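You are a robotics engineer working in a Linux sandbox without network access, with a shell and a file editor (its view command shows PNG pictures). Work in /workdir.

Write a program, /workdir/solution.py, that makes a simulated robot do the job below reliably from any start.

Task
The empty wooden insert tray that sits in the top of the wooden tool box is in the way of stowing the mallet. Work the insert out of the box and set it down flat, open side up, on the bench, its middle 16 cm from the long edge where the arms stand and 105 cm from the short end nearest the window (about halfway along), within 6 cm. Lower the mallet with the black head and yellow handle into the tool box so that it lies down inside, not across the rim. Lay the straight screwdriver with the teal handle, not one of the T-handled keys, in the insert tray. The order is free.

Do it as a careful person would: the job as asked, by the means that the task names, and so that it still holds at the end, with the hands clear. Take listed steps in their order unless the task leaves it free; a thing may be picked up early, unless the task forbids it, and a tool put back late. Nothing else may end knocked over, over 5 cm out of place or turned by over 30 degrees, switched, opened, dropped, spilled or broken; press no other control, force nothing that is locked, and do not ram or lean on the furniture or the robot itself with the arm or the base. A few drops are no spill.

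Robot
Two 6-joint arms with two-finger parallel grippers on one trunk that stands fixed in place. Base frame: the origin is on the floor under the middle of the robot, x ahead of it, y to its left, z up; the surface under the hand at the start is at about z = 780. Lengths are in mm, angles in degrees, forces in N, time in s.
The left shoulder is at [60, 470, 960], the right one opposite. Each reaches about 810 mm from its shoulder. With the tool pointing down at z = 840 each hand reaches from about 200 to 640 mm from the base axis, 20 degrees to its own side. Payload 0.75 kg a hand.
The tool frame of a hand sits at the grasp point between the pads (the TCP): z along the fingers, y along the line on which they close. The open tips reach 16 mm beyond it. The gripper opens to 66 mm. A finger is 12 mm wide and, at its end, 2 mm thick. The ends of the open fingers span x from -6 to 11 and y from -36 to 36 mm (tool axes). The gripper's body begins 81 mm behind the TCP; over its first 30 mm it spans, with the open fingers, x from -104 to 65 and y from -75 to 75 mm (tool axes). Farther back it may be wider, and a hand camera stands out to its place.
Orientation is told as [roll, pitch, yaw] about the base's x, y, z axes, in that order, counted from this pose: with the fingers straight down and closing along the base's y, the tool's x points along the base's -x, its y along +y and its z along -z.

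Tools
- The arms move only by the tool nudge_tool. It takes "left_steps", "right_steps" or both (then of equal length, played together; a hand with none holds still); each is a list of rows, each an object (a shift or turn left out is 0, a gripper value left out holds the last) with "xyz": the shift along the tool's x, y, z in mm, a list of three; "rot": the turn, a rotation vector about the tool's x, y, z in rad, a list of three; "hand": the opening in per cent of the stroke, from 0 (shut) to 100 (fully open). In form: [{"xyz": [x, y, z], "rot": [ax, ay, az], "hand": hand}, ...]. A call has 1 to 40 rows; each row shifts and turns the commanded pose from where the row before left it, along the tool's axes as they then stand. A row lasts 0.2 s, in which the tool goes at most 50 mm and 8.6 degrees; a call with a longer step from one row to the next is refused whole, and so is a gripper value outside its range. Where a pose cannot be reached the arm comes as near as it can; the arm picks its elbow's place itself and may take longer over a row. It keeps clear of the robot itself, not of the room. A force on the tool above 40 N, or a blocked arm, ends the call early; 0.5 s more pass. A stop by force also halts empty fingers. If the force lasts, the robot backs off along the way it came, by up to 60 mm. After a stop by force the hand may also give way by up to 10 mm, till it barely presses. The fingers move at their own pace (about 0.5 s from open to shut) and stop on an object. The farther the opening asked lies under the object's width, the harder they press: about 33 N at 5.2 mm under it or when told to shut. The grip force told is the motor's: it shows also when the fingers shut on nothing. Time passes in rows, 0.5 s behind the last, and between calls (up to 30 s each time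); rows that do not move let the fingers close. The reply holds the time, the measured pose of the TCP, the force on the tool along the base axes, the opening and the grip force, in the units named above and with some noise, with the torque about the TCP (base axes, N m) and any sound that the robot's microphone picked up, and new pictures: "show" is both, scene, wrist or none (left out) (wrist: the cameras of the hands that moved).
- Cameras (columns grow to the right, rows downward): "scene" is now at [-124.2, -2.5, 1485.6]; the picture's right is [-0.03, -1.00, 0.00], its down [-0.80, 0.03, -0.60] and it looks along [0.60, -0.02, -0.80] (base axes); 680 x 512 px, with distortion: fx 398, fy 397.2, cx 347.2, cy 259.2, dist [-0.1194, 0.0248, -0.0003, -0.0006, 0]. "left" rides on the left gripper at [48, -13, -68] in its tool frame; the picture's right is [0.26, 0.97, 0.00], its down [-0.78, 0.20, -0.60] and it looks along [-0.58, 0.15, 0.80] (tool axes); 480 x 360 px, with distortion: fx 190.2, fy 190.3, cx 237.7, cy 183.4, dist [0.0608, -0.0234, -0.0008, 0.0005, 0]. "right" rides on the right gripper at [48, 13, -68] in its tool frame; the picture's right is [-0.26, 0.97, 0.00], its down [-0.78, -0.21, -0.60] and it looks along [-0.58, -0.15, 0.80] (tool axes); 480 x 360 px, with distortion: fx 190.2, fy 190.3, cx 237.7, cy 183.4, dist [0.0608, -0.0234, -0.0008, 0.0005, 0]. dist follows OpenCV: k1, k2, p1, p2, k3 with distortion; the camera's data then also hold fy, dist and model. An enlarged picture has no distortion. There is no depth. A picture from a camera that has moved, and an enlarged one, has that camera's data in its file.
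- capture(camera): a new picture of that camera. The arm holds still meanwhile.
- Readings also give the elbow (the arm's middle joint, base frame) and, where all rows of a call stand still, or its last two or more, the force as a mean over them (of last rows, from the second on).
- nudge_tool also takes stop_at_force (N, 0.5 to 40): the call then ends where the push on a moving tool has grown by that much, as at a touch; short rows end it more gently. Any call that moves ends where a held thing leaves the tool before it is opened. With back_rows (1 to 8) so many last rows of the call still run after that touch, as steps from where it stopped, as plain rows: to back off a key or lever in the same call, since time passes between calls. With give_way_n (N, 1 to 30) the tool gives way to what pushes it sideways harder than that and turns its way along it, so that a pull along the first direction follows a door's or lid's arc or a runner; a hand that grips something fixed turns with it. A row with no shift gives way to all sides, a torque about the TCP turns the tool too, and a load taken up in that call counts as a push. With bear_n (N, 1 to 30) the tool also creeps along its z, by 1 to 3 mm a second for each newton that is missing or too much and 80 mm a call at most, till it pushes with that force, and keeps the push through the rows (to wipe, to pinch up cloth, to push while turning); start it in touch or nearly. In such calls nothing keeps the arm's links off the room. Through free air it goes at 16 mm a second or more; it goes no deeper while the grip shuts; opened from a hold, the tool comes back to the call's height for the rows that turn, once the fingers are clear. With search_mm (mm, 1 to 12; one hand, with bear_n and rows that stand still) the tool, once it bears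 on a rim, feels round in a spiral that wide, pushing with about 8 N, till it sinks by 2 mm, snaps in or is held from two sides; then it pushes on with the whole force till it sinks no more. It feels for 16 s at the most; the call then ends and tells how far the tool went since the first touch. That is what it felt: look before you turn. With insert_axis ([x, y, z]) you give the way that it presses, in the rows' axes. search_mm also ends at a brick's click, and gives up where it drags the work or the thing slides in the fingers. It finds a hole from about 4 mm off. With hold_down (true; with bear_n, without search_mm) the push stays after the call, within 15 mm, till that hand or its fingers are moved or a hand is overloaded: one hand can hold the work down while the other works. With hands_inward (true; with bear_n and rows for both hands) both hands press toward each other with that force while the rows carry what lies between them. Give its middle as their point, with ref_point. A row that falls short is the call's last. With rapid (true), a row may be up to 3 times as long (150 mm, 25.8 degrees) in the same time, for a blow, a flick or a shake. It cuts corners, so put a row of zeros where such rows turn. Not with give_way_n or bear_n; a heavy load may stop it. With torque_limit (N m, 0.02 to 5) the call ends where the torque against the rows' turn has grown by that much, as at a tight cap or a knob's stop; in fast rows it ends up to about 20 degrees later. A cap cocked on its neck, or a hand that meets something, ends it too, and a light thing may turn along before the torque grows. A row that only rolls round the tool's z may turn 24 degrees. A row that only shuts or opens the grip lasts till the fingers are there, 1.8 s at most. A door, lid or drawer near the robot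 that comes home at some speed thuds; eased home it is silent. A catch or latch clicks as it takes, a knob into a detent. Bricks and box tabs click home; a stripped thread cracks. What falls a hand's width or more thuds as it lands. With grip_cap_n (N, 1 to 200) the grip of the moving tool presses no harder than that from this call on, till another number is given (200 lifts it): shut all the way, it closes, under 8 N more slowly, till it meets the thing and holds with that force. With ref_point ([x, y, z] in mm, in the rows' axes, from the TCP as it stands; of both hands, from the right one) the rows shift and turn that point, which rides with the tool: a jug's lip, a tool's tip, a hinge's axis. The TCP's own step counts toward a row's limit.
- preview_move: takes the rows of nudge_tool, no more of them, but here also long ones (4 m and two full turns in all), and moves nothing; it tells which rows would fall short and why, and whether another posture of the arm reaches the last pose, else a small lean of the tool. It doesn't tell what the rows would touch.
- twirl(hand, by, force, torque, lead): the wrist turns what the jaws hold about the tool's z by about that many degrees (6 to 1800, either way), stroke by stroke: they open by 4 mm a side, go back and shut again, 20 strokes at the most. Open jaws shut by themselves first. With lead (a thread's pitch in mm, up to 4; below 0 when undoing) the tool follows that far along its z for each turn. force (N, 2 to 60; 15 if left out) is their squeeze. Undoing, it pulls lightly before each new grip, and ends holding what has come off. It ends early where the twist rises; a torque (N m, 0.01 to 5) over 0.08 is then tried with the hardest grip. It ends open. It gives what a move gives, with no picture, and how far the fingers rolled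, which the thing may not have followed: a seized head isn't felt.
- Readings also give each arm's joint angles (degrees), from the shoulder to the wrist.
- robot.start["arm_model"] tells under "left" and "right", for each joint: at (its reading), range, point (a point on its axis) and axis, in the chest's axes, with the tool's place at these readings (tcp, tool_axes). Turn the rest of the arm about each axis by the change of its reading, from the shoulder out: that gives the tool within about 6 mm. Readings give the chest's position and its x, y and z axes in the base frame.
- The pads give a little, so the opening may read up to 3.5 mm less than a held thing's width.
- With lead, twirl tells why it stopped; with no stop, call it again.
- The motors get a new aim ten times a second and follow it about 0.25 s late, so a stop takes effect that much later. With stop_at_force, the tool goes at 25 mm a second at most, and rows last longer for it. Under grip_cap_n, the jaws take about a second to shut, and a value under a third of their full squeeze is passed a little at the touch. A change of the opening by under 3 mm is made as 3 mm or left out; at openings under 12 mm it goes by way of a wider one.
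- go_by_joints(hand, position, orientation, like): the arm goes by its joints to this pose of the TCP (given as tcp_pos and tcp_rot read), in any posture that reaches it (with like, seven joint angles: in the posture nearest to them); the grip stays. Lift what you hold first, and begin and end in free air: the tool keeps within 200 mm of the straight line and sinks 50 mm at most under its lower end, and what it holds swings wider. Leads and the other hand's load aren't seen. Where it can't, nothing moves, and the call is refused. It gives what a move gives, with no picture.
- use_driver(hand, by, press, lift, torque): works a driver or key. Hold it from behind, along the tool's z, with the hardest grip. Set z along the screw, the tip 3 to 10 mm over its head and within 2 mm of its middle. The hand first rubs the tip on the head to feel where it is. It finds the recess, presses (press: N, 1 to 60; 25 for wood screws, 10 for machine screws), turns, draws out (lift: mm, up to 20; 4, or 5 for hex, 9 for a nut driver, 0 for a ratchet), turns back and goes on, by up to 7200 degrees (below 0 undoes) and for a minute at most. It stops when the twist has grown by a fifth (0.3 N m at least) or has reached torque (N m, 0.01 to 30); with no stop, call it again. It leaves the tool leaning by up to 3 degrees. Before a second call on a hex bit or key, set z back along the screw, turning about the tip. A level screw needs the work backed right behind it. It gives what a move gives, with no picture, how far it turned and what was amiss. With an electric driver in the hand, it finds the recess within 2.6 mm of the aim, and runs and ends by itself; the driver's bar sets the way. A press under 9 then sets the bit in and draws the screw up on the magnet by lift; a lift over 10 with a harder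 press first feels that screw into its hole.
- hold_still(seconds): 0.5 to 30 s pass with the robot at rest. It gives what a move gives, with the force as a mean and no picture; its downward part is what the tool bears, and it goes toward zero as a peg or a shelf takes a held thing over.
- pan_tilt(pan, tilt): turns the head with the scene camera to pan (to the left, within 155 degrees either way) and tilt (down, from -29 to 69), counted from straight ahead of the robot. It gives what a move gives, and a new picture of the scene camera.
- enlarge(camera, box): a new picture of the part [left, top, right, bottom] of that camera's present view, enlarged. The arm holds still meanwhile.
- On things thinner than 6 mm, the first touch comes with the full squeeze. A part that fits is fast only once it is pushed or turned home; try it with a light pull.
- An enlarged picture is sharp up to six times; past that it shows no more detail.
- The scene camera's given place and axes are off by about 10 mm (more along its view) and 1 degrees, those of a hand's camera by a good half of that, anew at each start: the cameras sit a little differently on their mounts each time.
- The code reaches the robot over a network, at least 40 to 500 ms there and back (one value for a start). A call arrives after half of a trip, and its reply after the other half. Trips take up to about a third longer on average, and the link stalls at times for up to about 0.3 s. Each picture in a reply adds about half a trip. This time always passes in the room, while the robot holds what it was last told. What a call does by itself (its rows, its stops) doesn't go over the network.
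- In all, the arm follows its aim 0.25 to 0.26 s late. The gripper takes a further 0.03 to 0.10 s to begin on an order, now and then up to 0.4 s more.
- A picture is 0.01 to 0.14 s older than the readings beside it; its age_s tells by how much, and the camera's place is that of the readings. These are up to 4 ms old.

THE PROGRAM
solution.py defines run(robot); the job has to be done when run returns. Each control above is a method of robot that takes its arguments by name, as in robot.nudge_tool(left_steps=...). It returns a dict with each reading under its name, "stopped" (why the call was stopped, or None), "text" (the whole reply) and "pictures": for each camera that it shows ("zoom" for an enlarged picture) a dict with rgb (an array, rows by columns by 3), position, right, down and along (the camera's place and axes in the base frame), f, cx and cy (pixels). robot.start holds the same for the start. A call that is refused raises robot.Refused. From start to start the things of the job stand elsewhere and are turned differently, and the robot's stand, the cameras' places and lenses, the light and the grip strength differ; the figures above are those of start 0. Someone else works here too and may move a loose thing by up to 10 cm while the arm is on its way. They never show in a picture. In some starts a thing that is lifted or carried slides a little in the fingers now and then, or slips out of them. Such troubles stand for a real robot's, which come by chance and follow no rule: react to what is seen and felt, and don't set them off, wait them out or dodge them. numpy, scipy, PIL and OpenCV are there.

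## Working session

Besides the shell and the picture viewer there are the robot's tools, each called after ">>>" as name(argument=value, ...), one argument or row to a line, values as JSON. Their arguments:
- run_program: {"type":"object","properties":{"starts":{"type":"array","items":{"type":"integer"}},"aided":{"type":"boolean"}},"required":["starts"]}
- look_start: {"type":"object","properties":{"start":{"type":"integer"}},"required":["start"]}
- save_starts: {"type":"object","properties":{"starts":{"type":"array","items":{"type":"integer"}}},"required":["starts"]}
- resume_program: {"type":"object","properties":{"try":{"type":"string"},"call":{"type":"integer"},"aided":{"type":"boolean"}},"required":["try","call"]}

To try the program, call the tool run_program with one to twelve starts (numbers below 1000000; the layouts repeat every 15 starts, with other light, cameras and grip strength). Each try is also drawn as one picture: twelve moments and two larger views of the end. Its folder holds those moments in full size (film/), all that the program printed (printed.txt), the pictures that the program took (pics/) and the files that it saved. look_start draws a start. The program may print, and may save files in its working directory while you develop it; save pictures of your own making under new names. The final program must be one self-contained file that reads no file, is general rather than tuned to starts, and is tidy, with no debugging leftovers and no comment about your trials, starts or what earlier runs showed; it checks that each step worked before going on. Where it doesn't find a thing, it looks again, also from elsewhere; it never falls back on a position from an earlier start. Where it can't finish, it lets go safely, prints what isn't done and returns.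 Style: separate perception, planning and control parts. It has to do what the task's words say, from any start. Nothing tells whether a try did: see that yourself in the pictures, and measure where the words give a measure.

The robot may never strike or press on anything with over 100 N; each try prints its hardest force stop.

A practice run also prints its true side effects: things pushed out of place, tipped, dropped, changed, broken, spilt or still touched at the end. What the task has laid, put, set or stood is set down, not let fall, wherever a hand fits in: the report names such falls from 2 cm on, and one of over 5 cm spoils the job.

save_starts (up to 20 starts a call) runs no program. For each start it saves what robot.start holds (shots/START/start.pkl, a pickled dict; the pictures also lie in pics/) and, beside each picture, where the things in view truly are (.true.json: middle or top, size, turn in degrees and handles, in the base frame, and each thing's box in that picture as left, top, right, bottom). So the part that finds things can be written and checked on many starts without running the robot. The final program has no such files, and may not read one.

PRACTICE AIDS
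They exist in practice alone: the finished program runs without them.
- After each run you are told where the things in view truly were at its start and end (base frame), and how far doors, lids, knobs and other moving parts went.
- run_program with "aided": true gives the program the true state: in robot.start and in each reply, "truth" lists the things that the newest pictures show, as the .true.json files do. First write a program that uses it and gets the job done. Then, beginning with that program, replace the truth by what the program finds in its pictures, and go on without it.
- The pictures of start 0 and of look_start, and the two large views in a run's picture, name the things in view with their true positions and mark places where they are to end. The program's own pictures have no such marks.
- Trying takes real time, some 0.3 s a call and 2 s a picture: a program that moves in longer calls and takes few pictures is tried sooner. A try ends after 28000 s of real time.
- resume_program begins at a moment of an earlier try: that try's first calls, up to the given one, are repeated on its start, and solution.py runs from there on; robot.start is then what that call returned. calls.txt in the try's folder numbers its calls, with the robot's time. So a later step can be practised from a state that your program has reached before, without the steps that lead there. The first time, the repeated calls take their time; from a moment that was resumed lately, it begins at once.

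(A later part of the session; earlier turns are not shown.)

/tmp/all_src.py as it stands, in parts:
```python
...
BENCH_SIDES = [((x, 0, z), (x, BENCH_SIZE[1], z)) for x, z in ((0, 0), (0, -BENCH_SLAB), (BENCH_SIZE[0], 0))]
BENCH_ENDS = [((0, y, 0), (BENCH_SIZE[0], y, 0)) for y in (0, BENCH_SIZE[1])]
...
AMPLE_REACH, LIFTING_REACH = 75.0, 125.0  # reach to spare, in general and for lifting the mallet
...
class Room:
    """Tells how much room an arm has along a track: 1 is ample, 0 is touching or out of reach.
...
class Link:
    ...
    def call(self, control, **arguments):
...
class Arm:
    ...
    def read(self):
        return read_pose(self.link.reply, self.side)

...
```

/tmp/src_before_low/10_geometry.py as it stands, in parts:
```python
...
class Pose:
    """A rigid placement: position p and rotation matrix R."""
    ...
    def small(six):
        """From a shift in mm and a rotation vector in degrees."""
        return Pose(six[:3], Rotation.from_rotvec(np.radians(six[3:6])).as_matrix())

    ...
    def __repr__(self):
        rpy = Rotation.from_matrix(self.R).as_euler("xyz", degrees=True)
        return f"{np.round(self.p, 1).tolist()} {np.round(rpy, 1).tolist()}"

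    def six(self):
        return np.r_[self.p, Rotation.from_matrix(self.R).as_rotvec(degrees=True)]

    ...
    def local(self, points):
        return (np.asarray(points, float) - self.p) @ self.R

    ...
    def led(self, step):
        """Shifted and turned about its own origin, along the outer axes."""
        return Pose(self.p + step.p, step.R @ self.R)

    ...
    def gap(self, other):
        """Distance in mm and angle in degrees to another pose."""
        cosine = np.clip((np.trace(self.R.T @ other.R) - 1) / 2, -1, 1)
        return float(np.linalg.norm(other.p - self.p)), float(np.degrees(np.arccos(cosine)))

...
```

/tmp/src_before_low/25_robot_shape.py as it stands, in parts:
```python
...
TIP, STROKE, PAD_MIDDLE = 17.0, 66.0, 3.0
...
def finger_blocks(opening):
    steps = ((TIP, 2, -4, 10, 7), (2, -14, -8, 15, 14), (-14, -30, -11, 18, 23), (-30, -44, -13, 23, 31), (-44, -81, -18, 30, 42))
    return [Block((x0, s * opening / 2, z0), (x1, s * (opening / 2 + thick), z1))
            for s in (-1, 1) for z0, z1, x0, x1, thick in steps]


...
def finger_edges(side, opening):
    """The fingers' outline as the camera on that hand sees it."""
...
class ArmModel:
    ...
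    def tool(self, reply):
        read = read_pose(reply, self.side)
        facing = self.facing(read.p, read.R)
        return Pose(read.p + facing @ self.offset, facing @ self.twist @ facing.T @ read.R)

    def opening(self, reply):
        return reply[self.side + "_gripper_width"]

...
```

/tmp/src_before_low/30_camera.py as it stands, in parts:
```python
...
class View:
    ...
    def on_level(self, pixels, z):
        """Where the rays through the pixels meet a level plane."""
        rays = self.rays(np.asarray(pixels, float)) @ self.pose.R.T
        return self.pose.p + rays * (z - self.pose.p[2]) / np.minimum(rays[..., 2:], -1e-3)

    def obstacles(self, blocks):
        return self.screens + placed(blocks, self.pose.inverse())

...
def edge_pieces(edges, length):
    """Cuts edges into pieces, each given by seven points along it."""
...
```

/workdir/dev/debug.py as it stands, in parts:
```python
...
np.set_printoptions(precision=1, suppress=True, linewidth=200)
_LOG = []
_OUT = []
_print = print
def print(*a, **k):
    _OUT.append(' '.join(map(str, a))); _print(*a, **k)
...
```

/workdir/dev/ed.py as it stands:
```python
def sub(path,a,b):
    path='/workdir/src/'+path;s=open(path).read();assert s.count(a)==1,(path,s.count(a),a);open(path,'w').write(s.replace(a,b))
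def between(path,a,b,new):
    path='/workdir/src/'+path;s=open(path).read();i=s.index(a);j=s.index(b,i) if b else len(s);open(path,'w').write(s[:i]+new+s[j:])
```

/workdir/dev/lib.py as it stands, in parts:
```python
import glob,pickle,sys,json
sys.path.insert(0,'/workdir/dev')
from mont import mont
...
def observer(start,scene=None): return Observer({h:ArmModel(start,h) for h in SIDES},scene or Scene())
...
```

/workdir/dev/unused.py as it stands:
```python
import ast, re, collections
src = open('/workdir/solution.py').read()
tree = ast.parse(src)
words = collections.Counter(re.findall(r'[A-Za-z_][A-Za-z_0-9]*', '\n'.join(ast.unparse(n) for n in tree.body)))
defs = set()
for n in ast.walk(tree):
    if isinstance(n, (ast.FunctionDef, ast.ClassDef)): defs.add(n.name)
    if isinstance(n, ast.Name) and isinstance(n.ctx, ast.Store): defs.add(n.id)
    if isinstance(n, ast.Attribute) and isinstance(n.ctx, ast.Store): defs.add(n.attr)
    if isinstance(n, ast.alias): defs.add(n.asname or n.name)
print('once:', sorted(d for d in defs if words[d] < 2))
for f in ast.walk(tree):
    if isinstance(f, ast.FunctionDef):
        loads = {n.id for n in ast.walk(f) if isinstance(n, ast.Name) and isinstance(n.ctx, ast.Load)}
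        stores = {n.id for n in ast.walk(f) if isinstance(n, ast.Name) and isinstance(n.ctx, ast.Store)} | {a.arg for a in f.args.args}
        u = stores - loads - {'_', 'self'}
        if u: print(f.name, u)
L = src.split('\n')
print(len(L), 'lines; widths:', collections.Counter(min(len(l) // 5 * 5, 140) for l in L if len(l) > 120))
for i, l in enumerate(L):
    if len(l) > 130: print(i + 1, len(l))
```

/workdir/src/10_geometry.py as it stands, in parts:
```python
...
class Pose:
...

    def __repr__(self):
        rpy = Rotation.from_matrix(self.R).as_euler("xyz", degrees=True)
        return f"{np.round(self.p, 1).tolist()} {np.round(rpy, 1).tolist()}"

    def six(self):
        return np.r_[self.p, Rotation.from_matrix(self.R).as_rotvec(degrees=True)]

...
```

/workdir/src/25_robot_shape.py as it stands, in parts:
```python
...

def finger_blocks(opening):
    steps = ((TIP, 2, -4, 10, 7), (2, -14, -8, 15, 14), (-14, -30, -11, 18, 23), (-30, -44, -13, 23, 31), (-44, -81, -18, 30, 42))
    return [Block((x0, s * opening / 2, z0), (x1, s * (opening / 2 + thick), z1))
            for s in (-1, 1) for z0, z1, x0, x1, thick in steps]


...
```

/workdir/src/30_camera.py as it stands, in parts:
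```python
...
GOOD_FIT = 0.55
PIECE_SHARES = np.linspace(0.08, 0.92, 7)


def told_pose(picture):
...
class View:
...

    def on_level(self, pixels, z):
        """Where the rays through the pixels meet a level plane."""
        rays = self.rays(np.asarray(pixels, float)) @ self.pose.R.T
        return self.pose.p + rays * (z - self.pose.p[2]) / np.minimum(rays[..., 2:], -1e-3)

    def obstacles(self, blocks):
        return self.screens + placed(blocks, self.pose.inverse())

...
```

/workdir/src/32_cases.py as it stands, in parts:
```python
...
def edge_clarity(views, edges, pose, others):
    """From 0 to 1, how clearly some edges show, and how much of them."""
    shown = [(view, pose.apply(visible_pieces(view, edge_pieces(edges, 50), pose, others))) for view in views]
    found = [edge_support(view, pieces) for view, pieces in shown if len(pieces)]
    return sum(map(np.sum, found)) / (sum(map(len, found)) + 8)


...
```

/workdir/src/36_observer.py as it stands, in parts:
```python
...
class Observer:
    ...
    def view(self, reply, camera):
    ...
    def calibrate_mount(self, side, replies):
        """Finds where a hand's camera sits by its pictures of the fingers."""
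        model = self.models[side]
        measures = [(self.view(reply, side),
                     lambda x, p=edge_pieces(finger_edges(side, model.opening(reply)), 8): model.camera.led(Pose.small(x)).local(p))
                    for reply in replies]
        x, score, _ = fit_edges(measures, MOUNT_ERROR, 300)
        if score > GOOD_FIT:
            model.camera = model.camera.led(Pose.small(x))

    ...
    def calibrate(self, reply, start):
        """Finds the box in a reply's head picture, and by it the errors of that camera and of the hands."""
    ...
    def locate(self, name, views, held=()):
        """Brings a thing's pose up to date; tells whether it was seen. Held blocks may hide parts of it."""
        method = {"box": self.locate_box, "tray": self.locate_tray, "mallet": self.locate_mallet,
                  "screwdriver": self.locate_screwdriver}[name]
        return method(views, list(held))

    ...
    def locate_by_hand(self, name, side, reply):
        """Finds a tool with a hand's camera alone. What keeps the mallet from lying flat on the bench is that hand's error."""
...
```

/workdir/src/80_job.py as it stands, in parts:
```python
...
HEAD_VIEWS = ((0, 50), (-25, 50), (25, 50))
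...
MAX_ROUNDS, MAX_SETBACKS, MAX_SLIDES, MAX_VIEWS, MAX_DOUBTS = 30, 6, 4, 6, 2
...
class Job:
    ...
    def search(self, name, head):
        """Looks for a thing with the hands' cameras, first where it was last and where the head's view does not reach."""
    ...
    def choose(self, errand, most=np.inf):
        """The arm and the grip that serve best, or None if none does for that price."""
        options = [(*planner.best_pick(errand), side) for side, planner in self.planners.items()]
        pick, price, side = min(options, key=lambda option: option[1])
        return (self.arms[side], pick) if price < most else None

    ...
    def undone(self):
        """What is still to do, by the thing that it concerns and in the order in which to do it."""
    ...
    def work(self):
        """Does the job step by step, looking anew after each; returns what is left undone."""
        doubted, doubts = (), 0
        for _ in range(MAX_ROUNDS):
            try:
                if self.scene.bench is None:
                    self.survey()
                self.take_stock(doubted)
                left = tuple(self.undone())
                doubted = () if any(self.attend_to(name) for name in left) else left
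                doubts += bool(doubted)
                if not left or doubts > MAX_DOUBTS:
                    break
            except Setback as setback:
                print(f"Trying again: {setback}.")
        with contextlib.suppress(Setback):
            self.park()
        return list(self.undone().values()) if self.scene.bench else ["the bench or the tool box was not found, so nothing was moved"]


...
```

```bash
cd /workdir && awk 'length > 128 {print FILENAME": "$0}' src/*.py; grep -ln "on_level" dev/*.py | head -20
```

```text
src/25_robot_shape.py:     steps = ((TIP, 2, -4, 10, 7), (2, -14, -8, 15, 14), (-14, -30, -11, 18, 23), (-30, -44, -13, 23, 31), (-44, -81, -18, 30, 42))
src/30_camera.py:     for widths, count in (((8, 6, 4, 3, 2.5, 2, 1.5, 1.5), starts), ((3, 2.5, 2, 1.5, 1.2, 1.2), starts // 4), ((1.2, 1.0, 1.0, 1.0), 1)):
src/32_cases.py:             fits.append((pose, np.prod([edge_clarity(views, edges, pose, others) for edges in (BENCH_SIDES, BENCH_ENDS)]) ** 0.5))
src/34_tools.py:         outward = (self.out_side * across + self.out_along * axes) * np.maximum(self.gap, 1.5 * centres[..., 2:] / view.focal[0])
src/34_tools.py:             if len(found) <= self.lookalikes and all((guess @ self.middle).gap(pose @ self.middle)[0] > 30 for pose, _ in found):
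src/36_observer.py:                      lambda x, p=edge_pieces(finger_edges(side, model.opening(reply)), 8): model.camera.led(Pose.small(x)).local(p))
src/60_grasps.py:         cost = 0.004 * abs(pitch) + 0.002 * abs(offset) + 0.03 * (side % 2 == 0) + 0.05 * (tray.R @ tool.R[:, 0] @ (1, 0, 0) > 0.5)
src/60_grasps.py:     for end, shift, across, dip, skew, roll in itertools.product((90, -90), (0, 8, -8), (0, -10), (0, 10, 20, 30), (0, -6, 6), rolls):
src/60_grasps.py:         room = Room(self.model, walls, close, pick.opening, ample_reach=LIFTING_REACH if lifts and name == "mallet" else AMPLE_REACH)
src/60_grasps.py:         """The place with the lowest price for a tool that starts at that pose, and that price; lack of room counts toward it."""
src/80_job.py:         return self.observer.locate(name, views) if name == "tray" else self.observer.locate_by_hand(name, arm.side, self.link.reply)
src/80_job.py:         if not any(self.observer.calibrate(self.link.call("pan_tilt", pan=pan, tilt=tilt), self.start) for pan, tilt in HEAD_VIEWS):
src/80_job.py:         choice = self.slides[name] < MAX_SLIDES and np.linalg.norm(errand.motions(self.scene)[-1].p) > 20 and self.choose(errand)
src/80_job.py:         """A tray that has fallen under the ledges cannot be lifted past them; one with the screwdriver in it is drawn if it can be."""
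src/80_job.py:         return list(self.undone().values()) if self.scene.bench else ["the bench or the tool box was not found, so nothing was moved"]
```

```bash
cd /workdir && cat > /tmp/e2.py <<'EOF'
import sys; sys.path.insert(0,'/workdir/dev')
from ed import *
between('10_geometry.py', '    def __repr__(self):', '    def six(self):', '')
between('30_camera.py', '    def on_level(self', '    def obstacles(self', '')
sub('25_robot_shape.py', '''def finger_blocks(opening):
    steps = ((TIP, 2, -4, 10, 7), (2, -14, -8, 15, 14), (-14, -30, -11, 18, 23), (-30, -44, -13, 23, 31), (-44, -81, -18, 30, 42))
''', '''def finger_blocks(opening):
    """Both fingers, in steps from the tip back."""
    steps = ((TIP, 2, -4, 10, 7), (2, -14, -8, 15, 14), (-14, -30, -11, 18, 23),
             (-30, -44, -13, 23, 31), (-44, -81, -18, 30, 42))
''')
sub('30_camera.py', '''    for widths, count in (((8, 6, 4, 3, 2.5, 2, 1.5, 1.5), starts), ((3, 2.5, 2, 1.5, 1.2, 1.2), starts // 4), ((1.2, 1.0, 1.0, 1.0), 1)):
''', '''    for widths, count in zip(CATCH_WIDTHS, (starts, starts // 4, 1)):
''')
sub('30_camera.py', '''PIECE_SHARES = np.linspace(0.08, 0.92, 7)
''', '''PIECE_SHARES = np.linspace(0.08, 0.92, 7)
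CATCH_WIDTHS = ((8, 6, 4, 3, 2.5, 2, 1.5, 1.5), (3, 2.5, 2, 1.5, 1.2, 1.2), (1.2, 1.0, 1.0, 1.0))  # pixels, by pass and step
''')
sub('32_cases.py', '''            fits.append((pose, np.prod([edge_clarity(views, edges, pose, others) for edges in (BENCH_SIDES, BENCH_ENDS)]) ** 0.5))
''', '''            sides, ends = (edge_clarity(views, edges, pose, others) for edges in (BENCH_SIDES, BENCH_ENDS))
            fits.append((pose, np.sqrt(sides * ends)))
''')
sub('34_tools.py', '''        outward = (self.out_side * across + self.out_along * axes) * np.maximum(self.gap, 1.5 * centres[..., 2:] / view.focal[0])
''', '''        gap = np.maximum(self.gap, 1.5 * centres[..., 2:] / view.focal[0])
        outward = (self.out_side * across + self.out_along * axes) * gap
''')
sub('34_tools.py', '''            if len(found) <= self.lookalikes and all((guess @ self.middle).gap(pose @ self.middle)[0] > 30 for pose, _ in found):
''', '''            is_new = all((guess @ self.middle).gap(pose @ self.middle)[0] > 30 for pose, _ in found)
            if is_new and len(found) <= self.lookalikes:
''')
sub('36_observer.py', '''        measures = [(self.view(reply, side),
                     lambda x, p=edge_pieces(finger_edges(side, model.opening(reply)), 8): model.camera.led(Pose.small(x)).local(p))
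                    for reply in replies]
''', '''        outlines = [edge_pieces(finger_edges(side, model.opening(reply)), 8) for reply in replies]
        measures = [(self.view(reply, side), lambda x, p=pieces: model.camera.led(Pose.small(x)).local(p))
                    for reply, pieces in zip(replies, outlines)]
''')
sub('60_grasps.py', '''        cost = 0.004 * abs(pitch) + 0.002 * abs(offset) + 0.03 * (side % 2 == 0) + 0.05 * (tray.R @ tool.R[:, 0] @ (1, 0, 0) > 0.5)
''', '''        faces_away = tray.R @ tool.R[:, 0] @ (1, 0, 0) > 0.5
        cost = 0.004 * abs(pitch) + 0.002 * abs(offset) + 0.03 * (side % 2 == 0) + 0.05 * faces_away
''')
sub('60_grasps.py', '''    for end, shift, across, dip, skew, roll in itertools.product((90, -90), (0, 8, -8), (0, -10), (0, 10, 20, 30), (0, -6, 6), rolls):
''', '''    for end, shift, across, dip, skew, roll in itertools.product(
            (90, -90), (0, 8, -8), (0, -10), (0, 10, 20, 30), (0, -6, 6), rolls):
''')
sub('60_grasps.py', '''        room = Room(self.model, walls, close, pick.opening, ample_reach=LIFTING_REACH if lifts and name == "mallet" else AMPLE_REACH)
''', '''        ample_reach = LIFTING_REACH if lifts and name == "mallet" else AMPLE_REACH
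        room = Room(self.model, walls, close, pick.opening, ample_reach=ample_reach)
''')
sub('60_grasps.py', '''"""The place with the lowest price for a tool that starts at that pose, and that price; lack of room counts toward it."""''',
 '''"""The cheapest place for a tool that starts at that pose, and its price; lack of room counts toward that."""''')
sub('80_job.py', '''        return self.observer.locate(name, views) if name == "tray" else self.observer.locate_by_hand(name, arm.side, self.link.reply)
''', '''        if name == "tray":
            return self.observer.locate(name, views)
        return self.observer.locate_by_hand(name, arm.side, self.link.reply)
''')
sub('80_job.py', '''        if not any(self.observer.calibrate(self.link.call("pan_tilt", pan=pan, tilt=tilt), self.start) for pan, tilt in HEAD_VIEWS):
''', '''        looks = (self.link.call("pan_tilt", pan=pan, tilt=tilt) for pan, tilt in HEAD_VIEWS)
        if not any(self.observer.calibrate(reply, self.start) for reply in looks):
''')
sub('80_job.py', '''        choice = self.slides[name] < MAX_SLIDES and np.linalg.norm(errand.motions(self.scene)[-1].p) > 20 and self.choose(errand)
        if not choice:
            return False
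''', '''        worthwhile = self.slides[name] < MAX_SLIDES and np.linalg.norm(errand.motions(self.scene)[-1].p) > 20
        choice = worthwhile and self.choose(errand)
        if not choice:
            return False
''')
sub('80_job.py', '''"""A tray that has fallen under the ledges cannot be lifted past them; one with the screwdriver in it is drawn if it can be."""''',
'''"""A tray that has fallen under the ledges cannot be lifted past them. A laden one is drawn rather than lifted."""''')
sub('80_job.py', '''        return list(self.undone().values()) if self.scene.bench else ["the bench or the tool box was not found, so nothing was moved"]
''', '''        if self.scene.bench is None:
            return ["the bench or the tool box was not found, so nothing was moved"]
        return list(self.undone().values())
''')
s=open('/workdir/dev/debug.py').read()
s=s.replace('_LOG = []\n','''Pose.__repr__ = lambda self: f"{np.round(self.p, 1).tolist()} {np.round(Rotation.from_matrix(self.R).as_euler('xyz', degrees=True), 1).tolist()}"
_LOG = []
''',1)
open('/workdir/dev/debug.py','w').write(s)
EOF
python /tmp/e2.py && sh dev/build.sh final && python dev/unused.py && sh dev/build.sh && python - <<'EOF'
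import re,glob
used=sorted({int(re.search(r'start(\d+)',d).group(1)) for d in glob.glob('/workdir/runs/*start*')})
print(used)
EOF
```

```text
once: ['__matmul__']
2478 lines; widths: Counter({125: 29, 120: 18})
[0, 1, 2, 3, 4, 5, 7, 8, 45, 46, 47, 48, 49, 50, 53, 61, 62, 63, 65, 68, 83, 105, 109, 111, 112, 114, 115, 120, 121, 122, 123, 124, 125, 126, 127, 128, 129, 131, 133, 135, 136, 137, 138, 139, 140, 141, 142, 143, 144, 145, 146, 150, 151, 152, 154, 158, 165, 166, 167, 168, 169, 170, 171, 172, 173, 174, 180, 183, 186, 187, 189, 190, 195, 198, 201, 202, 204, 210, 211, 212, 213, 214, 215, 216, 217, 218, 219, 225, 228, 231, 234, 235, 237, 240, 241, 242, 243, 244, 246, 247, 249, 250, 252, 265]
```

>>> run_program(
  starts=[310,311,312,313,314,300,301,302,303,304],
)

```text
start 310: the program ran to its end; ended at 285 s after 150 calls; force stops 0; side effects: none; picture: runs/035_start310/film.png
truly, at the start (base frame, mm): tool tray middle [390.0, 69.0, 942.0], turned -90.0 degrees; stone workbench top [850.0, 340.0, 780.0], turned -90.0 degrees; rubber mallet middle [582.0, -331.0, 809.0], turned 162.0 degrees; wooden tool box middle [397.0, -20.0, 869.0], turned -90.0 degrees; teal screwdriver middle [680.0, 226.0, 789.0], turned -175.0 degrees; tool tray top [390.0, 69.0, 934.0], turned -90.0 degrees; adjustable spanner middle [309.0, -85.0, 798.0], turned -89.0 degrees; 13 mm spanner middle [444.0, 34.0, 794.0], turned -78.0 degrees; long red screwdriver middle [485.0, -78.0, 800.0], turned -91.0 degrees
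truly, at the end (base frame, mm): tool tray middle [396.0, 329.0, 794.0], turned -90.0 degrees; stone workbench top [850.0, 340.0, 780.0], turned -90.0 degrees; rubber mallet middle [389.0, -21.0, 826.0], turned -86.0 degrees; wooden tool box middle [397.0, -20.0, 869.0], turned -90.0 degrees; teal screwdriver middle [388.0, 324.0, 795.0], turned -136.0 degrees; tool tray top [396.0, 329.0, 786.0], turned -90.0 degrees; primer bulb middle [445.0, 788.0, 873.0], slid to -0.0 (shut 0.0, open 6.0); clutch rotor middle [475.0, 725.0, 840.0], turned to -0.0 degrees (shut 0.0, open 360.0); stripped engine middle [501.0, 747.0, 844.0], turned -90.0 degrees; choke lever middle [487.0, 821.0, 893.0], turned to 0.0 degrees (shut 0.0, open 60.0)
truly, parts that move: clutch rotor turns from 0 (shut) to 360 (open) degrees: -0 at the start, -0 to -0 on the way, -0 at the end; primer bulb slides from 0 (shut) to 6 (open) mm: -0 at the start, -0 to -0 on the way, -0 at the end; choke lever turns from 0 (shut) to 60 (open) degrees: 0 at the start, 0 to 0 on the way, 0 at the end; clutch drum turns from 0 (shut) to 360 (open) degrees: 0 at the start, 0 to 0 on the way, 0 at the end; clutch rotor turns from 0 (shut) to 360 (open) degrees: -0 at the start, -0 to -0 on the way, -0 at the end; clutch rotor turns from 0 (shut) to 360 (open) degrees: 0 at the start, 0 to 0 on the way, 0 at the end
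Trying again: the screwdriver has moved.
Done.

start 311: the program ran to its end; ended at 306 s after 138 calls; force stops 0; side effects: none; picture: runs/035_start311/film.png
truly, at the start (base frame, mm): tool tray middle [440.0, 119.0, 942.0], turned -90.0 degrees; stone workbench top [900.0, 390.0, 780.0], turned -90.0 degrees; rubber mallet middle [607.0, -351.0, 809.0], turned -176.0 degrees; wooden tool box middle [447.0, 30.0, 869.0], turned -90.0 degrees; teal screwdriver middle [657.0, 307.0, 789.0], turned 105.0 degrees; tool tray top [440.0, 119.0, 934.0], turned -90.0 degrees; adjustable spanner middle [359.0, -35.0, 798.0], turned -89.0 degrees; 13 mm spanner middle [494.0, 84.0, 794.0], turned -78.0 degrees; long red screwdriver middle [535.0, -28.0, 800.0], turned -91.0 degrees
truly, at the end (base frame, mm): tool tray middle [451.0, 380.0, 794.0], turned -90.0 degrees; stone workbench top [900.0, 390.0, 780.0], turned -90.0 degrees; rubber mallet middle [445.0, 28.0, 826.0], turned -89.0 degrees; wooden tool box middle [447.0, 30.0, 869.0], turned -90.0 degrees; teal screwdriver middle [453.0, 378.0, 795.0], turned 45.0 degrees; tool tray top [451.0, 380.0, 786.0], turned -90.0 degrees
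truly, parts that move: clutch drum turns from 0 (shut) to 360 (open) degrees: 0 at the start, 0 to 0 on the way, 0 at the end; clutch rotor turns from 0 (shut) to 360 (open) degrees: 0 at the start, 0 to 0 on the way, 0 at the end; clutch rotor turns from 0 (shut) to 360 (open) degrees: -0 at the start, -0 to -0 on the way, -0 at the end; primer bulb slides from 0 (shut) to 6 (open) mm: -0 at the start, -0 to -0 on the way, -0 at the end; clutch rotor turns from 0 (shut) to 360 (open) degrees: 0 at the start, 0 to 0 on the way, 0 at the end
Done.

start 312: the program ran to its end; ended at 419 s after 200 calls; force stops 1, the hardest at 40 N; side effects: none; picture: runs/035_start312/film.png
truly, at the start (base frame, mm): tool tray middle [328.0, 42.0, 942.0], turned -92.0 degrees; stone workbench top [800.0, 290.0, 780.0], turned -90.0 degrees; rubber mallet middle [680.0, -351.0, 809.0], turned 178.0 degrees; wooden tool box middle [332.0, -47.0, 869.0], turned -92.0 degrees; teal screwdriver middle [586.0, 202.0, 789.0], turned -127.0 degrees; tool tray top [328.0, 42.0, 934.0], turned -92.0 degrees; adjustable spanner middle [242.0, -109.0, 798.0], turned -91.0 degrees; long T-handle hex key middle [311.0, 24.0, 795.0], turned -98.0 degrees; 13 mm spanner middle [381.0, 5.0, 794.0], turned -80.0 degrees; long red screwdriver middle [417.0, -108.0, 800.0], turned -93.0 degrees
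truly, at the end (base frame, mm): tool tray middle [343.0, 290.0, 794.0], turned -90.0 degrees; stone workbench top [800.0, 290.0, 780.0], turned -90.0 degrees; rubber mallet middle [339.0, -47.0, 826.0], turned -92.0 degrees; wooden tool box middle [332.0, -46.0, 869.0], turned -92.0 degrees; teal screwdriver middle [338.0, 287.0, 795.0], turned -137.0 degrees; tool tray top [343.0, 290.0, 786.0], turned -90.0 degrees; primer bulb middle [395.0, 738.0, 873.0], slid to -0.0 (shut 0.0, open 6.0); clutch rotor middle [425.0, 675.0, 840.0], turned to -0.0 degrees (shut 0.0, open 360.0); stripped engine middle [451.0, 697.0, 844.0], turned -90.0 degrees; choke lever middle [437.0, 771.0, 893.0], turned to 0.0 degrees (shut 0.0, open 60.0); spark plug middle [508.0, -608.0, 791.0], turned -78.0 degrees; spark plug middle [547.0, -618.0, 790.0], turned -107.0 degrees; steel parts tray middle [540.0, -640.0, 791.0], turned -86.0 degrees; short T-spanner middle [544.0, 510.0, 786.0], turned 18.0 degrees
truly, parts that move: clutch rotor turns from 0 (shut) to 360 (open) degrees: -0 at the start, -0 to -0 on the way, -0 at the end; primer bulb slides from 0 (shut) to 6 (open) mm: -0 at the start, -0 to -0 on the way, -0 at the end; choke lever turns from 0 (shut) to 60 (open) degrees: 0 at the start, 0 to 0 on the way, 0 at the end; clutch rotor turns from 0 (shut) to 360 (open) degrees: -0 at the start, -0 to -0 on the way, -0 at the end; clutch drum turns from 0 (shut) to 360 (open) degrees: 0 at the start, 0 to 0 on the way, 0 at the end; clutch rotor turns from 0 (shut) to 360 (open) degrees: 0 at the start, 0 to 0 on the way, 0 at the end
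Trying again: the mallet could not be carried to its place in this grip.
Trying again: the mallet could not be carried to its place in this grip.
Done.

start 313: the program ran to its end; ended at 394 s after 160 calls; force stops 0; side effects: none; picture: runs/035_start313/film.png
truly, at the start (base frame, mm): tool tray middle [340.0, 69.0, 942.0], turned -90.0 degrees; stone workbench top [800.0, 340.0, 780.0], turned -90.0 degrees; rubber mallet middle [594.0, -360.0, 809.0], turned -14.0 degrees; wooden tool box middle [347.0, -20.0, 869.0], turned -90.0 degrees; teal screwdriver middle [535.0, 345.0, 789.0], turned -128.0 degrees; tool tray top [340.0, 69.0, 934.0], turned -90.0 degrees; adjustable spanner middle [259.0, -85.0, 798.0], turned -89.0 degrees; long T-handle hex key middle [324.0, 50.0, 795.0], turned -96.0 degrees; 13 mm spanner middle [394.0, 34.0, 794.0], turned -78.0 degrees; long red screwdriver middle [435.0, -78.0, 800.0], turned -91.0 degrees
truly, at the end (base frame, mm): tool tray middle [340.0, 327.0, 794.0], turned -89.0 degrees; stone workbench top [800.0, 340.0, 780.0], turned -90.0 degrees; rubber mallet middle [345.0, -21.0, 826.0], turned -92.0 degrees; wooden tool box middle [347.0, -20.0, 869.0], turned -90.0 degrees; teal screwdriver middle [338.0, 321.0, 795.0], turned -136.0 degrees; tool tray top [340.0, 327.0, 786.0], turned -89.0 degrees; clutch rotor middle [425.0, 725.0, 840.0], turned to -0.0 degrees (shut 0.0, open 360.0); primer bulb middle [395.0, 788.0, 873.0], slid to -0.0 (shut 0.0, open 6.0); stripped engine middle [451.0, 747.0, 844.0], turned -90.0 degrees; spark plug middle [508.0, -558.0, 791.0], turned -78.0 degrees; choke lever middle [437.0, 821.0, 893.0], turned to 0.0 degrees (shut 0.0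, open 60.0); short T-spanner middle [544.0, 560.0, 786.0], turned 18.0 degrees; spark plug middle [547.0, -568.0, 790.0], turned -107.0 degrees; steel parts tray middle [540.0, -590.0, 791.0], turned -86.0 degrees
truly, parts that move: clutch rotor turns from 0 (shut) to 360 (open) degrees: -0 at the start, -0 to -0 on the way, -0 at the end; primer bulb slides from 0 (shut) to 6 (open) mm: -0 at the start, -0 to -0 on the way, -0 at the end; choke lever turns from 0 (shut) to 60 (open) degrees: 0 at the start, 0 to 0 on the way, 0 at the end; clutch drum turns from 0 (shut) to 360 (open) degrees: 0 at the start, 0 to 0 on the way, 0 at the end
Trying again: the tray has slipped out.
Done.

start 314: the program ran to its end; ended at 231 s after 116 calls; force stops 0; side effects: none; picture: runs/035_start314/film.png
truly, at the start (base frame, mm): tool tray middle [340.0, 69.0, 942.0], turned -90.0 degrees; stone workbench top [800.0, 340.0, 780.0], turned -90.0 degrees; rubber mallet middle [552.0, -317.0, 809.0], turned -3.0 degrees; wooden tool box middle [347.0, -20.0, 869.0], turned -90.0 degrees; teal screwdriver middle [557.0, 267.0, 789.0], turned -156.0 degrees; tool tray top [340.0, 69.0, 934.0], turned -90.0 degrees; adjustable spanner middle [259.0, -85.0, 798.0], turned -89.0 degrees; long red screwdriver middle [435.0, -78.0, 800.0], turned -91.0 degrees; 13 mm spanner middle [394.0, 34.0, 794.0], turned -78.0 degrees
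truly, at the end (base frame, mm): tool tray middle [333.0, 332.0, 794.0], turned -89.0 degrees; stone workbench top [800.0, 340.0, 780.0], turned -90.0 degrees; rubber mallet middle [348.0, -19.0, 826.0], turned -91.0 degrees; wooden tool box middle [347.0, -20.0, 869.0], turned -90.0 degrees; teal screwdriver middle [329.0, 334.0, 795.0], turned -149.0 degrees; tool tray top [333.0, 332.0, 786.0], turned -89.0 degrees; clutch rotor middle [425.0, 725.0, 840.0], turned to -0.0 degrees (shut 0.0, open 360.0); primer bulb middle [395.0, 788.0, 873.0], slid to -0.0 (shut 0.0, open 6.0); stripped engine middle [451.0, 747.0, 844.0], turned -90.0 degrees; spark plug middle [508.0, -558.0, 791.0], turned -78.0 degrees; choke lever middle [437.0, 821.0, 893.0], turned to 0.0 degrees (shut 0.0, open 60.0); short T-spanner middle [544.0, 560.0, 786.0], turned 18.0 degrees; spark plug middle [547.0, -568.0, 790.0], turned -107.0 degrees; steel parts tray middle [540.0, -590.0, 791.0], turned -86.0 degrees
truly, parts that move: clutch rotor turns from 0 (shut) to 360 (open) degrees: -0 at the start, -0 to -0 on the way, -0 at the end; primer bulb slides from 0 (shut) to 6 (open) mm: -0 at the start, -0 to -0 on the way, -0 at the end; choke lever turns from 0 (shut) to 60 (open) degrees: 0 at the start, 0 to 0 on the way, 0 at the end; clutch drum turns from 0 (shut) to 360 (open) degrees: 0 at the start, 0 to 0 on the way, 0 at the end
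Done.

start 300: the program ran to its end; ended at 229 s after 132 calls; force stops 1, the hardest at 40 N; side effects: none; picture: runs/035_start300/film.png
truly, at the start (base frame, mm): tool tray middle [340.0, 69.0, 942.0], turned -90.0 degrees; stone workbench top [800.0, 340.0, 780.0], turned -90.0 degrees; rubber mallet middle [480.0, -365.0, 809.0], turned 20.0 degrees; wooden tool box middle [347.0, -20.0, 869.0], turned -90.0 degrees; teal screwdriver middle [492.0, 334.0, 789.0], turned 89.0 degrees; tool tray top [340.0, 69.0, 934.0], turned -90.0 degrees; adjustable spanner middle [259.0, -85.0, 798.0], turned -89.0 degrees; long red screwdriver middle [435.0, -78.0, 800.0], turned -91.0 degrees; 13 mm spanner middle [394.0, 34.0, 794.0], turned -78.0 degrees
truly, at the end (base frame, mm): tool tray middle [335.0, 325.0, 794.0], turned -90.0 degrees; stone workbench top [800.0, 340.0, 780.0], turned -90.0 degrees; rubber mallet middle [346.0, -12.0, 826.0], turned -91.0 degrees; wooden tool box middle [347.0, -20.0, 869.0], turned -90.0 degrees; teal screwdriver middle [333.0, 325.0, 795.0], turned 135.0 degrees; tool tray top [335.0, 325.0, 786.0], turned -90.0 degrees; clutch rotor middle [425.0, 725.0, 840.0], turned to -0.0 degrees (shut 0.0, open 360.0); primer bulb middle [395.0, 787.0, 873.0], slid to -0.0 (shut 0.0, open 6.0); spark plug middle [508.0, -559.0, 791.0], turned -78.0 degrees; stripped engine middle [451.0, 747.0, 844.0], turned -90.0 degrees; choke lever middle [437.0, 821.0, 893.0], turned to 0.0 degrees (shut 0.0, open 60.0); spark plug middle [547.0, -568.0, 790.0], turned -107.0 degrees; steel parts tray middle [540.0, -590.0, 791.0], turned -86.0 degrees; short T-spanner middle [544.0, 560.0, 786.0], turned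 18.0 degrees
truly, parts that move: clutch rotor turns from 0 (shut) to 360 (open) degrees: -0 at the start, -0 to -0 on the way, -0 at the end; primer bulb slides from 0 (shut) to 6 (open) mm: -0 at the start, -0 to -0 on the way, -0 at the end; choke lever turns from 0 (shut) to 60 (open) degrees: 0 at the start, 0 to 0 on the way, 0 at the end; clutch drum turns from 0 (shut) to 360 (open) degrees: 0 at the start, 0 to 0 on the way, 0 at the end
Done.

start 301: the program ran to its end; ended at 330 s after 140 calls; force stops 0; side effects: none; picture: runs/035_start301/film.png
truly, at the start (base frame, mm): tool tray middle [390.0, 69.0, 942.0], turned -90.0 degrees; stone workbench top [850.0, 340.0, 780.0], turned -90.0 degrees; rubber mallet middle [711.0, -275.0, 809.0], turned -140.0 degrees; wooden tool box middle [397.0, -20.0, 869.0], turned -90.0 degrees; teal screwdriver middle [588.0, 289.0, 789.0], turned 91.0 degrees; tool tray top [390.0, 69.0, 934.0], turned -90.0 degrees; adjustable spanner middle [309.0, -85.0, 798.0], turned -89.0 degrees; long T-handle hex key middle [374.0, 50.0, 795.0], turned -96.0 degrees; 13 mm spanner middle [444.0, 34.0, 794.0], turned -78.0 degrees; long red screwdriver middle [485.0, -78.0, 800.0], turned -91.0 degrees
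truly, at the end (base frame, mm): tool tray middle [393.0, 327.0, 794.0], turned -91.0 degrees; stone workbench top [850.0, 340.0, 780.0], turned -90.0 degrees; rubber mallet middle [386.0, -16.0, 826.0], turned -89.0 degrees; wooden tool box middle [397.0, -20.0, 869.0], turned -90.0 degrees; teal screwdriver middle [392.0, 325.0, 795.0], turned 44.0 degrees; tool tray top [393.0, 327.0, 786.0], turned -91.0 degrees; clutch rotor middle [475.0, 725.0, 840.0], turned to -0.0 degrees (shut 0.0, open 360.0); primer bulb middle [445.0, 787.0, 873.0], slid to -0.0 (shut 0.0, open 6.0); stripped engine middle [501.0, 747.0, 844.0], turned -90.0 degrees; choke lever middle [487.0, 821.0, 893.0], turned to 0.0 degrees (shut 0.0, open 60.0); spark plug middle [558.0, -559.0, 791.0], turned -78.0 degrees
truly, parts that move: primer bulb slides from 0 (shut) to 6 (open) mm: -0 at the start, -0 to -0 on the way, -0 at the end; clutch rotor turns from 0 (shut) to 360 (open) degrees: -0 at the start, -0 to -0 on the way, -0 at the end; choke lever turns from 0 (shut) to 60 (open) degrees: 0 at the start, 0 to 0 on the way, 0 at the end; clutch drum turns from 0 (shut) to 360 (open) degrees: 0 at the start, 0 to 0 on the way, 0 at the end; clutch rotor turns from 0 (shut) to 360 (open) degrees: -0 at the start, -0 to -0 on the way, -0 at the end; clutch rotor turns from 0 (shut) to 360 (open) degrees: 0 at the start, 0 to 0 on the way, 0 at the end
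Done.

start 302: the program ran to its end; ended at 293 s after 136 calls; force stops 0; side effects: none; picture: runs/035_start302/film.png
truly, at the start (base frame, mm): tool tray middle [390.0, 119.0, 942.0], turned -90.0 degrees; stone workbench top [850.0, 390.0, 780.0], turned -90.0 degrees; rubber mallet middle [598.0, -301.0, 809.0], turned -2.0 degrees; wooden tool box middle [397.0, 30.0, 869.0], turned -90.0 degrees; teal screwdriver middle [646.0, 316.0, 789.0], turned 168.0 degrees; tool tray top [390.0, 119.0, 934.0], turned -90.0 degrees; adjustable spanner middle [309.0, -35.0, 798.0], turned -89.0 degrees; long T-handle hex key middle [374.0, 100.0, 795.0], turned -96.0 degrees; 13 mm spanner middle [444.0, 84.0, 794.0], turned -78.0 degrees; long red screwdriver middle [485.0, -28.0, 800.0], turned -91.0 degrees
truly, at the end (base frame, mm): tool tray middle [375.0, 378.0, 794.0], turned -89.0 degrees; stone workbench top [850.0, 390.0, 780.0], turned -90.0 degrees; rubber mallet middle [393.0, 30.0, 826.0], turned -89.0 degrees; wooden tool box middle [397.0, 30.0, 869.0], turned -90.0 degrees; teal screwdriver middle [377.0, 380.0, 795.0], turned -149.0 degrees; tool tray top [375.0, 378.0, 786.0], turned -89.0 degrees; clutch rotor middle [475.0, 775.0, 840.0], turned to -0.0 degrees (shut 0.0, open 360.0); primer bulb middle [445.0, 838.0, 873.0], slid to -0.0 (shut 0.0, open 6.0); spark plug middle [558.0, -508.0, 791.0], turned -78.0 degrees
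truly, parts that move: clutch rotor turns from 0 (shut) to 360 (open) degrees: -0 at the start, -0 to -0 on the way, -0 at the end; primer bulb slides from 0 (shut) to 6 (open) mm: -0 at the start, -0 to -0 on the way, -0 at the end; clutch drum turns from 0 (shut) to 360 (open) degrees: 0 at the start, 0 to 0 on the way, 0 at the end; choke lever turns from 0 (shut) to 60 (open) degrees: 0 at the start, 0 to 0 on the way, 0 at the end; clutch rotor turns from 0 (shut) to 360 (open) degrees: -0 at the start, -0 to -0 on the way, -0 at the end; clutch rotor turns from 0 (shut) to 360 (open) degrees: 0 at the start, 0 to 0 on the way, 0 at the end
Done.

start 303: the program ran to its end; ended at 274 s after 141 calls; force stops 0; side effects: none; picture: runs/035_start303/film.png
truly, at the start (base frame, mm): tool tray middle [340.0, 69.0, 942.0], turned -90.0 degrees; stone workbench top [800.0, 340.0, 780.0], turned -90.0 degrees; rubber mallet middle [561.0, -301.0, 809.0], turned -177.0 degrees; wooden tool box middle [347.0, -20.0, 869.0], turned -90.0 degrees; teal screwdriver middle [621.0, 245.0, 789.0], turned -6.0 degrees; tool tray top [340.0, 69.0, 934.0], turned -90.0 degrees; adjustable spanner middle [259.0, -85.0, 798.0], turned -89.0 degrees; long T-handle hex key middle [324.0, 50.0, 795.0], turned -96.0 degrees; 13 mm spanner middle [394.0, 34.0, 794.0], turned -78.0 degrees; long red screwdriver middle [435.0, -78.0, 800.0], turned -91.0 degrees
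truly, at the end (base frame, mm): tool tray middle [348.0, 327.0, 794.0], turned -90.0 degrees; stone workbench top [800.0, 340.0, 780.0], turned -90.0 degrees; rubber mallet middle [334.0, -23.0, 829.0], turned -92.0 degrees; wooden tool box middle [347.0, -20.0, 869.0], turned -90.0 degrees; teal screwdriver middle [353.0, 327.0, 795.0], turned -15.0 degrees; tool tray top [348.0, 327.0, 786.0], turned -90.0 degrees; clutch rotor middle [425.0, 725.0, 840.0], turned to -0.0 degrees (shut 0.0, open 360.0); primer bulb middle [395.0, 788.0, 873.0], slid to -0.0 (shut 0.0, open 6.0); stripped engine middle [451.0, 747.0, 844.0], turned -90.0 degrees; spark plug middle [508.0, -558.0, 791.0], turned -78.0 degrees; choke lever middle [437.0, 821.0, 893.0], turned to 0.0 degrees (shut 0.0, open 60.0); spark plug middle [547.0, -568.0, 790.0], turned -107.0 degrees; steel parts tray middle [540.0, -590.0, 791.0], turned -86.0 degrees; short T-spanner middle [544.0, 560.0, 786.0], turned 18.0 degrees
truly, parts that move: clutch rotor turns from 0 (shut) to 360 (open) degrees: -0 at the start, -0 to -0 on the way, -0 at the end; primer bulb slides from 0 (shut) to 6 (open) mm: -0 at the start, -0 to -0 on the way, -0 at the end; choke lever turns from 0 (shut) to 60 (open) degrees: 0 at the start, 0 to 0 on the way, 0 at the end; clutch drum turns from 0 (shut) to 360 (open) degrees: 0 at the start, 0 to 0 on the way, 0 at the end; clutch rotor turns from 0 (shut) to 360 (open) degrees: -0 at the start, -0 to -0 on the way, -0 at the end; clutch rotor turns from 0 (shut) to 360 (open) degrees: 0 at the start, 0 to 0 on the way, 0 at the end
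Trying again: the tray has slipped out.
Done.

start 304: the program ran to its end; ended at 288 s after 155 calls; force stops 0; side effects: none; picture: runs/035_start304/film.png
truly, at the start (base frame, mm): tool tray middle [440.0, 119.0, 942.0], turned -90.0 degrees; stone workbench top [900.0, 390.0, 780.0], turned -90.0 degrees; rubber mallet middle [675.0, -311.0, 809.0], turned 168.0 degrees; wooden tool box middle [447.0, 30.0, 869.0], turned -90.0 degrees; teal screwdriver middle [652.0, 361.0, 789.0], turned 90.0 degrees; tool tray top [440.0, 119.0, 934.0], turned -90.0 degrees; adjustable spanner middle [359.0, -35.0, 798.0], turned -89.0 degrees; long T-handle hex key middle [424.0, 100.0, 795.0], turned -96.0 degrees; 13 mm spanner middle [494.0, 84.0, 794.0], turned -78.0 degrees; long red screwdriver middle [535.0, -28.0, 800.0], turned -91.0 degrees
truly, at the end (base frame, mm): tool tray middle [444.0, 379.0, 794.0], turned -90.0 degrees; stone workbench top [900.0, 390.0, 780.0], turned -90.0 degrees; rubber mallet middle [442.0, 29.0, 826.0], turned -88.0 degrees; wooden tool box middle [447.0, 30.0, 869.0], turned -90.0 degrees; teal screwdriver middle [443.0, 376.0, 795.0], turned 45.0 degrees; tool tray top [444.0, 379.0, 786.0], turned -90.0 degrees
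truly, parts that move: clutch drum turns from 0 (shut) to 360 (open) degrees: 0 at the start, 0 to 0 on the way, 0 at the end; clutch rotor turns from 0 (shut) to 360 (open) degrees: 0 at the start, 0 to 0 on the way, -0 at the end; clutch rotor turns from 0 (shut) to 360 (open) degrees: -0 at the start, -0 to -0 on the way, -0 at the end; primer bulb slides from 0 (shut) to 6 (open) mm: -0 at the start, -0 to -0 on the way, -0 at the end; choke lever turns from 0 (shut) to 60 (open) degrees: 0 at the start, 0 to 0 on the way, 0 at the end; clutch rotor turns from 0 (shut) to 360 (open) degrees: 0 at the start, 0 to 0 on the way, 0 at the end
Done.
```

```bash
cd /workdir && python dev/brief.py 035
```

```text
035_start300 
  15 r tray_pull 0.10 t25 s f10 w5.5 f-0 
  37 l tray_pick 0.27 t5 f1 w5.5 h(0,1°) h(9,1°) f-4 
  63 r mallet_pick 0.24 t20 s !40N f9 w19.2 h(39 -2 1;4°) h(38 -2 2;2°) s f0 s f6 
  100 l screwdriver_pick 0.55 t10 
  103 l screwdriver_pick 0.16 t10 f4 w16.3 h(8 -0 11;1°) h(8 -0 11;0°) s f-1
035_start301 
  15 r tray_pull 0.13 t30 f3 w5.6 f-1 
  34 l tray_pick 0.15 t10 f2 w5.6 h(1,1°) h(7,2°) f-4 
  60 r mallet_pick 0.92 t15 
  60 r mallet_pull 0.26 t24 f2 w19.4 f-3 
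  79 r mallet_pick 0.04 t0 f2 w18.9 h(56 -0 -6;2°) h(56 0 -6;1°) s f1 f-3 
  110 l screwdriver_pick 0.12 t20 f3 w16.3 h(9 0 11;1°) h(9 -0 11;0°) h(9 0 10;0°) s f-1
035_start302 
  15 l tray_pull 0.79 t35 
  15 r tray_pull 0.46 t35 f2 w5.6 f-1 
  31 l tray_pick 0.06 t0 f2 w5.6 h(1,1°) h(7,2°) s f-3 
  54 r mallet_pick 1.76 t20 
  54 r mallet_pull 0.17 t39 f0 w20.0 f-4 
  71 r mallet_pick 0.09 t5 f2 w19.2 h(58 0 -6;1°) h(59 1 -6;1°) s f-0 s f3 
  104 l screwdriver_pick 0.15 t30 
  108 l screwdriver_pick 0.37 t40 s f2 w16.1 h(8 0 12;1°) h(7 0 11;0°) h(7 0 11;0°) s f1
035_start303 
  15 r tray_pull 0.10 t25 s f8 w5.7 f-1 
  35 l tray_pick 0.01 t0 f0 w5.7 h(15,8°) !left 
   !! Trying again: the tray has slipped out. 
  56 l tray_pick 0.59 t10 f1 w5.7 h(7,8°) h(16,12°) s f-0 
  81 r mallet_pick 0.54 t0 f1 w18.7 h(58 0 -8;2°) h(59 1 -7;2°) f-1 s s f13 
  114 l screwdriver_pick 0.11 t10 f2 w16.5 h(4 -0 9;1°) h(4 -0 9;0°) s f-1 no-mal no-mal
035_start304 
  15 l tray_pull 0.93 t35 
  15 r tray_pull 0.72 t35 s f2 w5.7 f0 
  36 l tray_pick 0.12 t15 f2 w5.7 h(2,1°) h(6,1°) s f-2 
  60 r mallet_pick 0.71 t15 
  60 r mallet_pull 0.03 t16 
  63 r mallet_pull 0.17 t8 f-0 w19.0 f3 
  82 r mallet_pick 0.41 t5 f1 w19.0 h(59 -1 -11;1°) h(59 -1 -11;1°) s f-1 s s f6 no-mal no-mal 
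  120 l screwdriver_pick 0.47 t22 s f5 w16.1 h(17 2 14;1°) h(16 2 14;1°) h(17 2 13;1°) s f1 no-mal
035_start310 no-scr no-scr no-scr VIEW 
  20 r tray_pull 0.14 t30 f2 w5.5 f-0 
  38 l tray_pick 0.28 t10 f1 w5.5 h(1,1°) h(6,1°) s f-2 
  64 r mallet_pick 0.62 t0 
  64 r mallet_pull 0.03 t11 f3 w19.6 f-2 
  83 r mallet_pick 0.04 t0 f2 w18.9 h(61 -0 -12;5°) h(55 -1 -9;7°) f-1 s f3 no-mal 
  113 l screwdriver_pick 0.48 t41 
   !! Trying again: the screwdriver has moved. no-mal 
  121 l screwdriver_pick 1.40 t43 s f3 w16.3 h(31 -7 20;1°) h(32 -7 20;1°) f-4 no-mal
035_start311 no-scr no-scr VIEW 
  19 l tray_pull 0.86 t35 
  19 r tray_pull 0.69 t35 s f4 w5.6 f1 
  40 l tray_pick 0.11 t15 s f2 w5.6 h(3,1°) h(4,2°) s f3 
  63 r mallet_pick 0.53 t10 f1 w19.3 h(68 0 -3;14°) h(68 -0 -5;2°) s s s s s f0 s s f10 
  109 l screwdriver_pick 0.67 t41 f-1 w15.7 h(18 2 12;2°) h(17 3 12;0°) s f1
035_start312 
  15 r tray_pull 0.06 t15 f2 w5.7 f0 
  34 l tray_pick 0.06 t5 f1 w5.7 h(2,2°) h(12,4°) s f-3 
  57 r mallet_pick 0.46 t15 f2 w19.4 h(63 0 -3;17°) s f10 
   !! Trying again: the mallet could not be carried to its place in this grip. 
  82 r mallet_pick 0.51 t15 f1 w19.4 h(65 -0 -4;19°) s s s f12 
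   !! Trying again: the mallet could not be carried to its place in this grip. 
  111 r mallet_pick 0.50 t15 s f2 w19.4 h(64 -0 -4;14°) h(64 -0 -6;1°) f1 s f18 
  143 l screwdriver_pick 0.21 t22 f0 !40N w19.8 h(8 -0 13;1°) h(8 -0 13;1°) f-6 no-scr no-scr 
  171 l screwdriver_pick 0.17 t22 f0 w16.1 h(20 -3 9;2°) h(18 -3 7;0°) s f4
035_start313 
  15 r tray_pull 0.12 t30 f1 w5.6 f1 
  33 l tray_pick 0.10 t0 f3 w5.6 h(1,1°) !left 
   !! Trying again: the tray has slipped out. 
  56 l tray_pick 0.00 t0 s f3 w5.6 h(7,3°) s f-2 
  81 r mallet_pick 0.78 t20 
  81 r mallet_pull 0.10 t24 f-0 w19.1 f0 
  101 r mallet_pick 0.01 t5 f2 w19.0 h(58 0 -7;1°) h(59 1 -6;1°) f-0 s f6 
  133 l screwdriver_pick 0.00 t0 f2 w16.1 h(4 -0 8;1°) h(4 -0 8;0°) s f-0
035_start314 
  15 r tray_pull 0.10 t25 f0 w5.6 f-1 
  32 l tray_pick 0.15 t0 f1 w5.6 h(0,1°) h(4,1°) s f-0 
  55 r mallet_pick 0.52 t25 f1 w19.2 h(48 -0 -6;2°) h(48 0 -7;0°) s f0 s f5 
  90 l screwdriver_pick 0.06 t20 f3 w16.0 h(6 -0 14;2°) h(6 -0 14;0°) f-5
```

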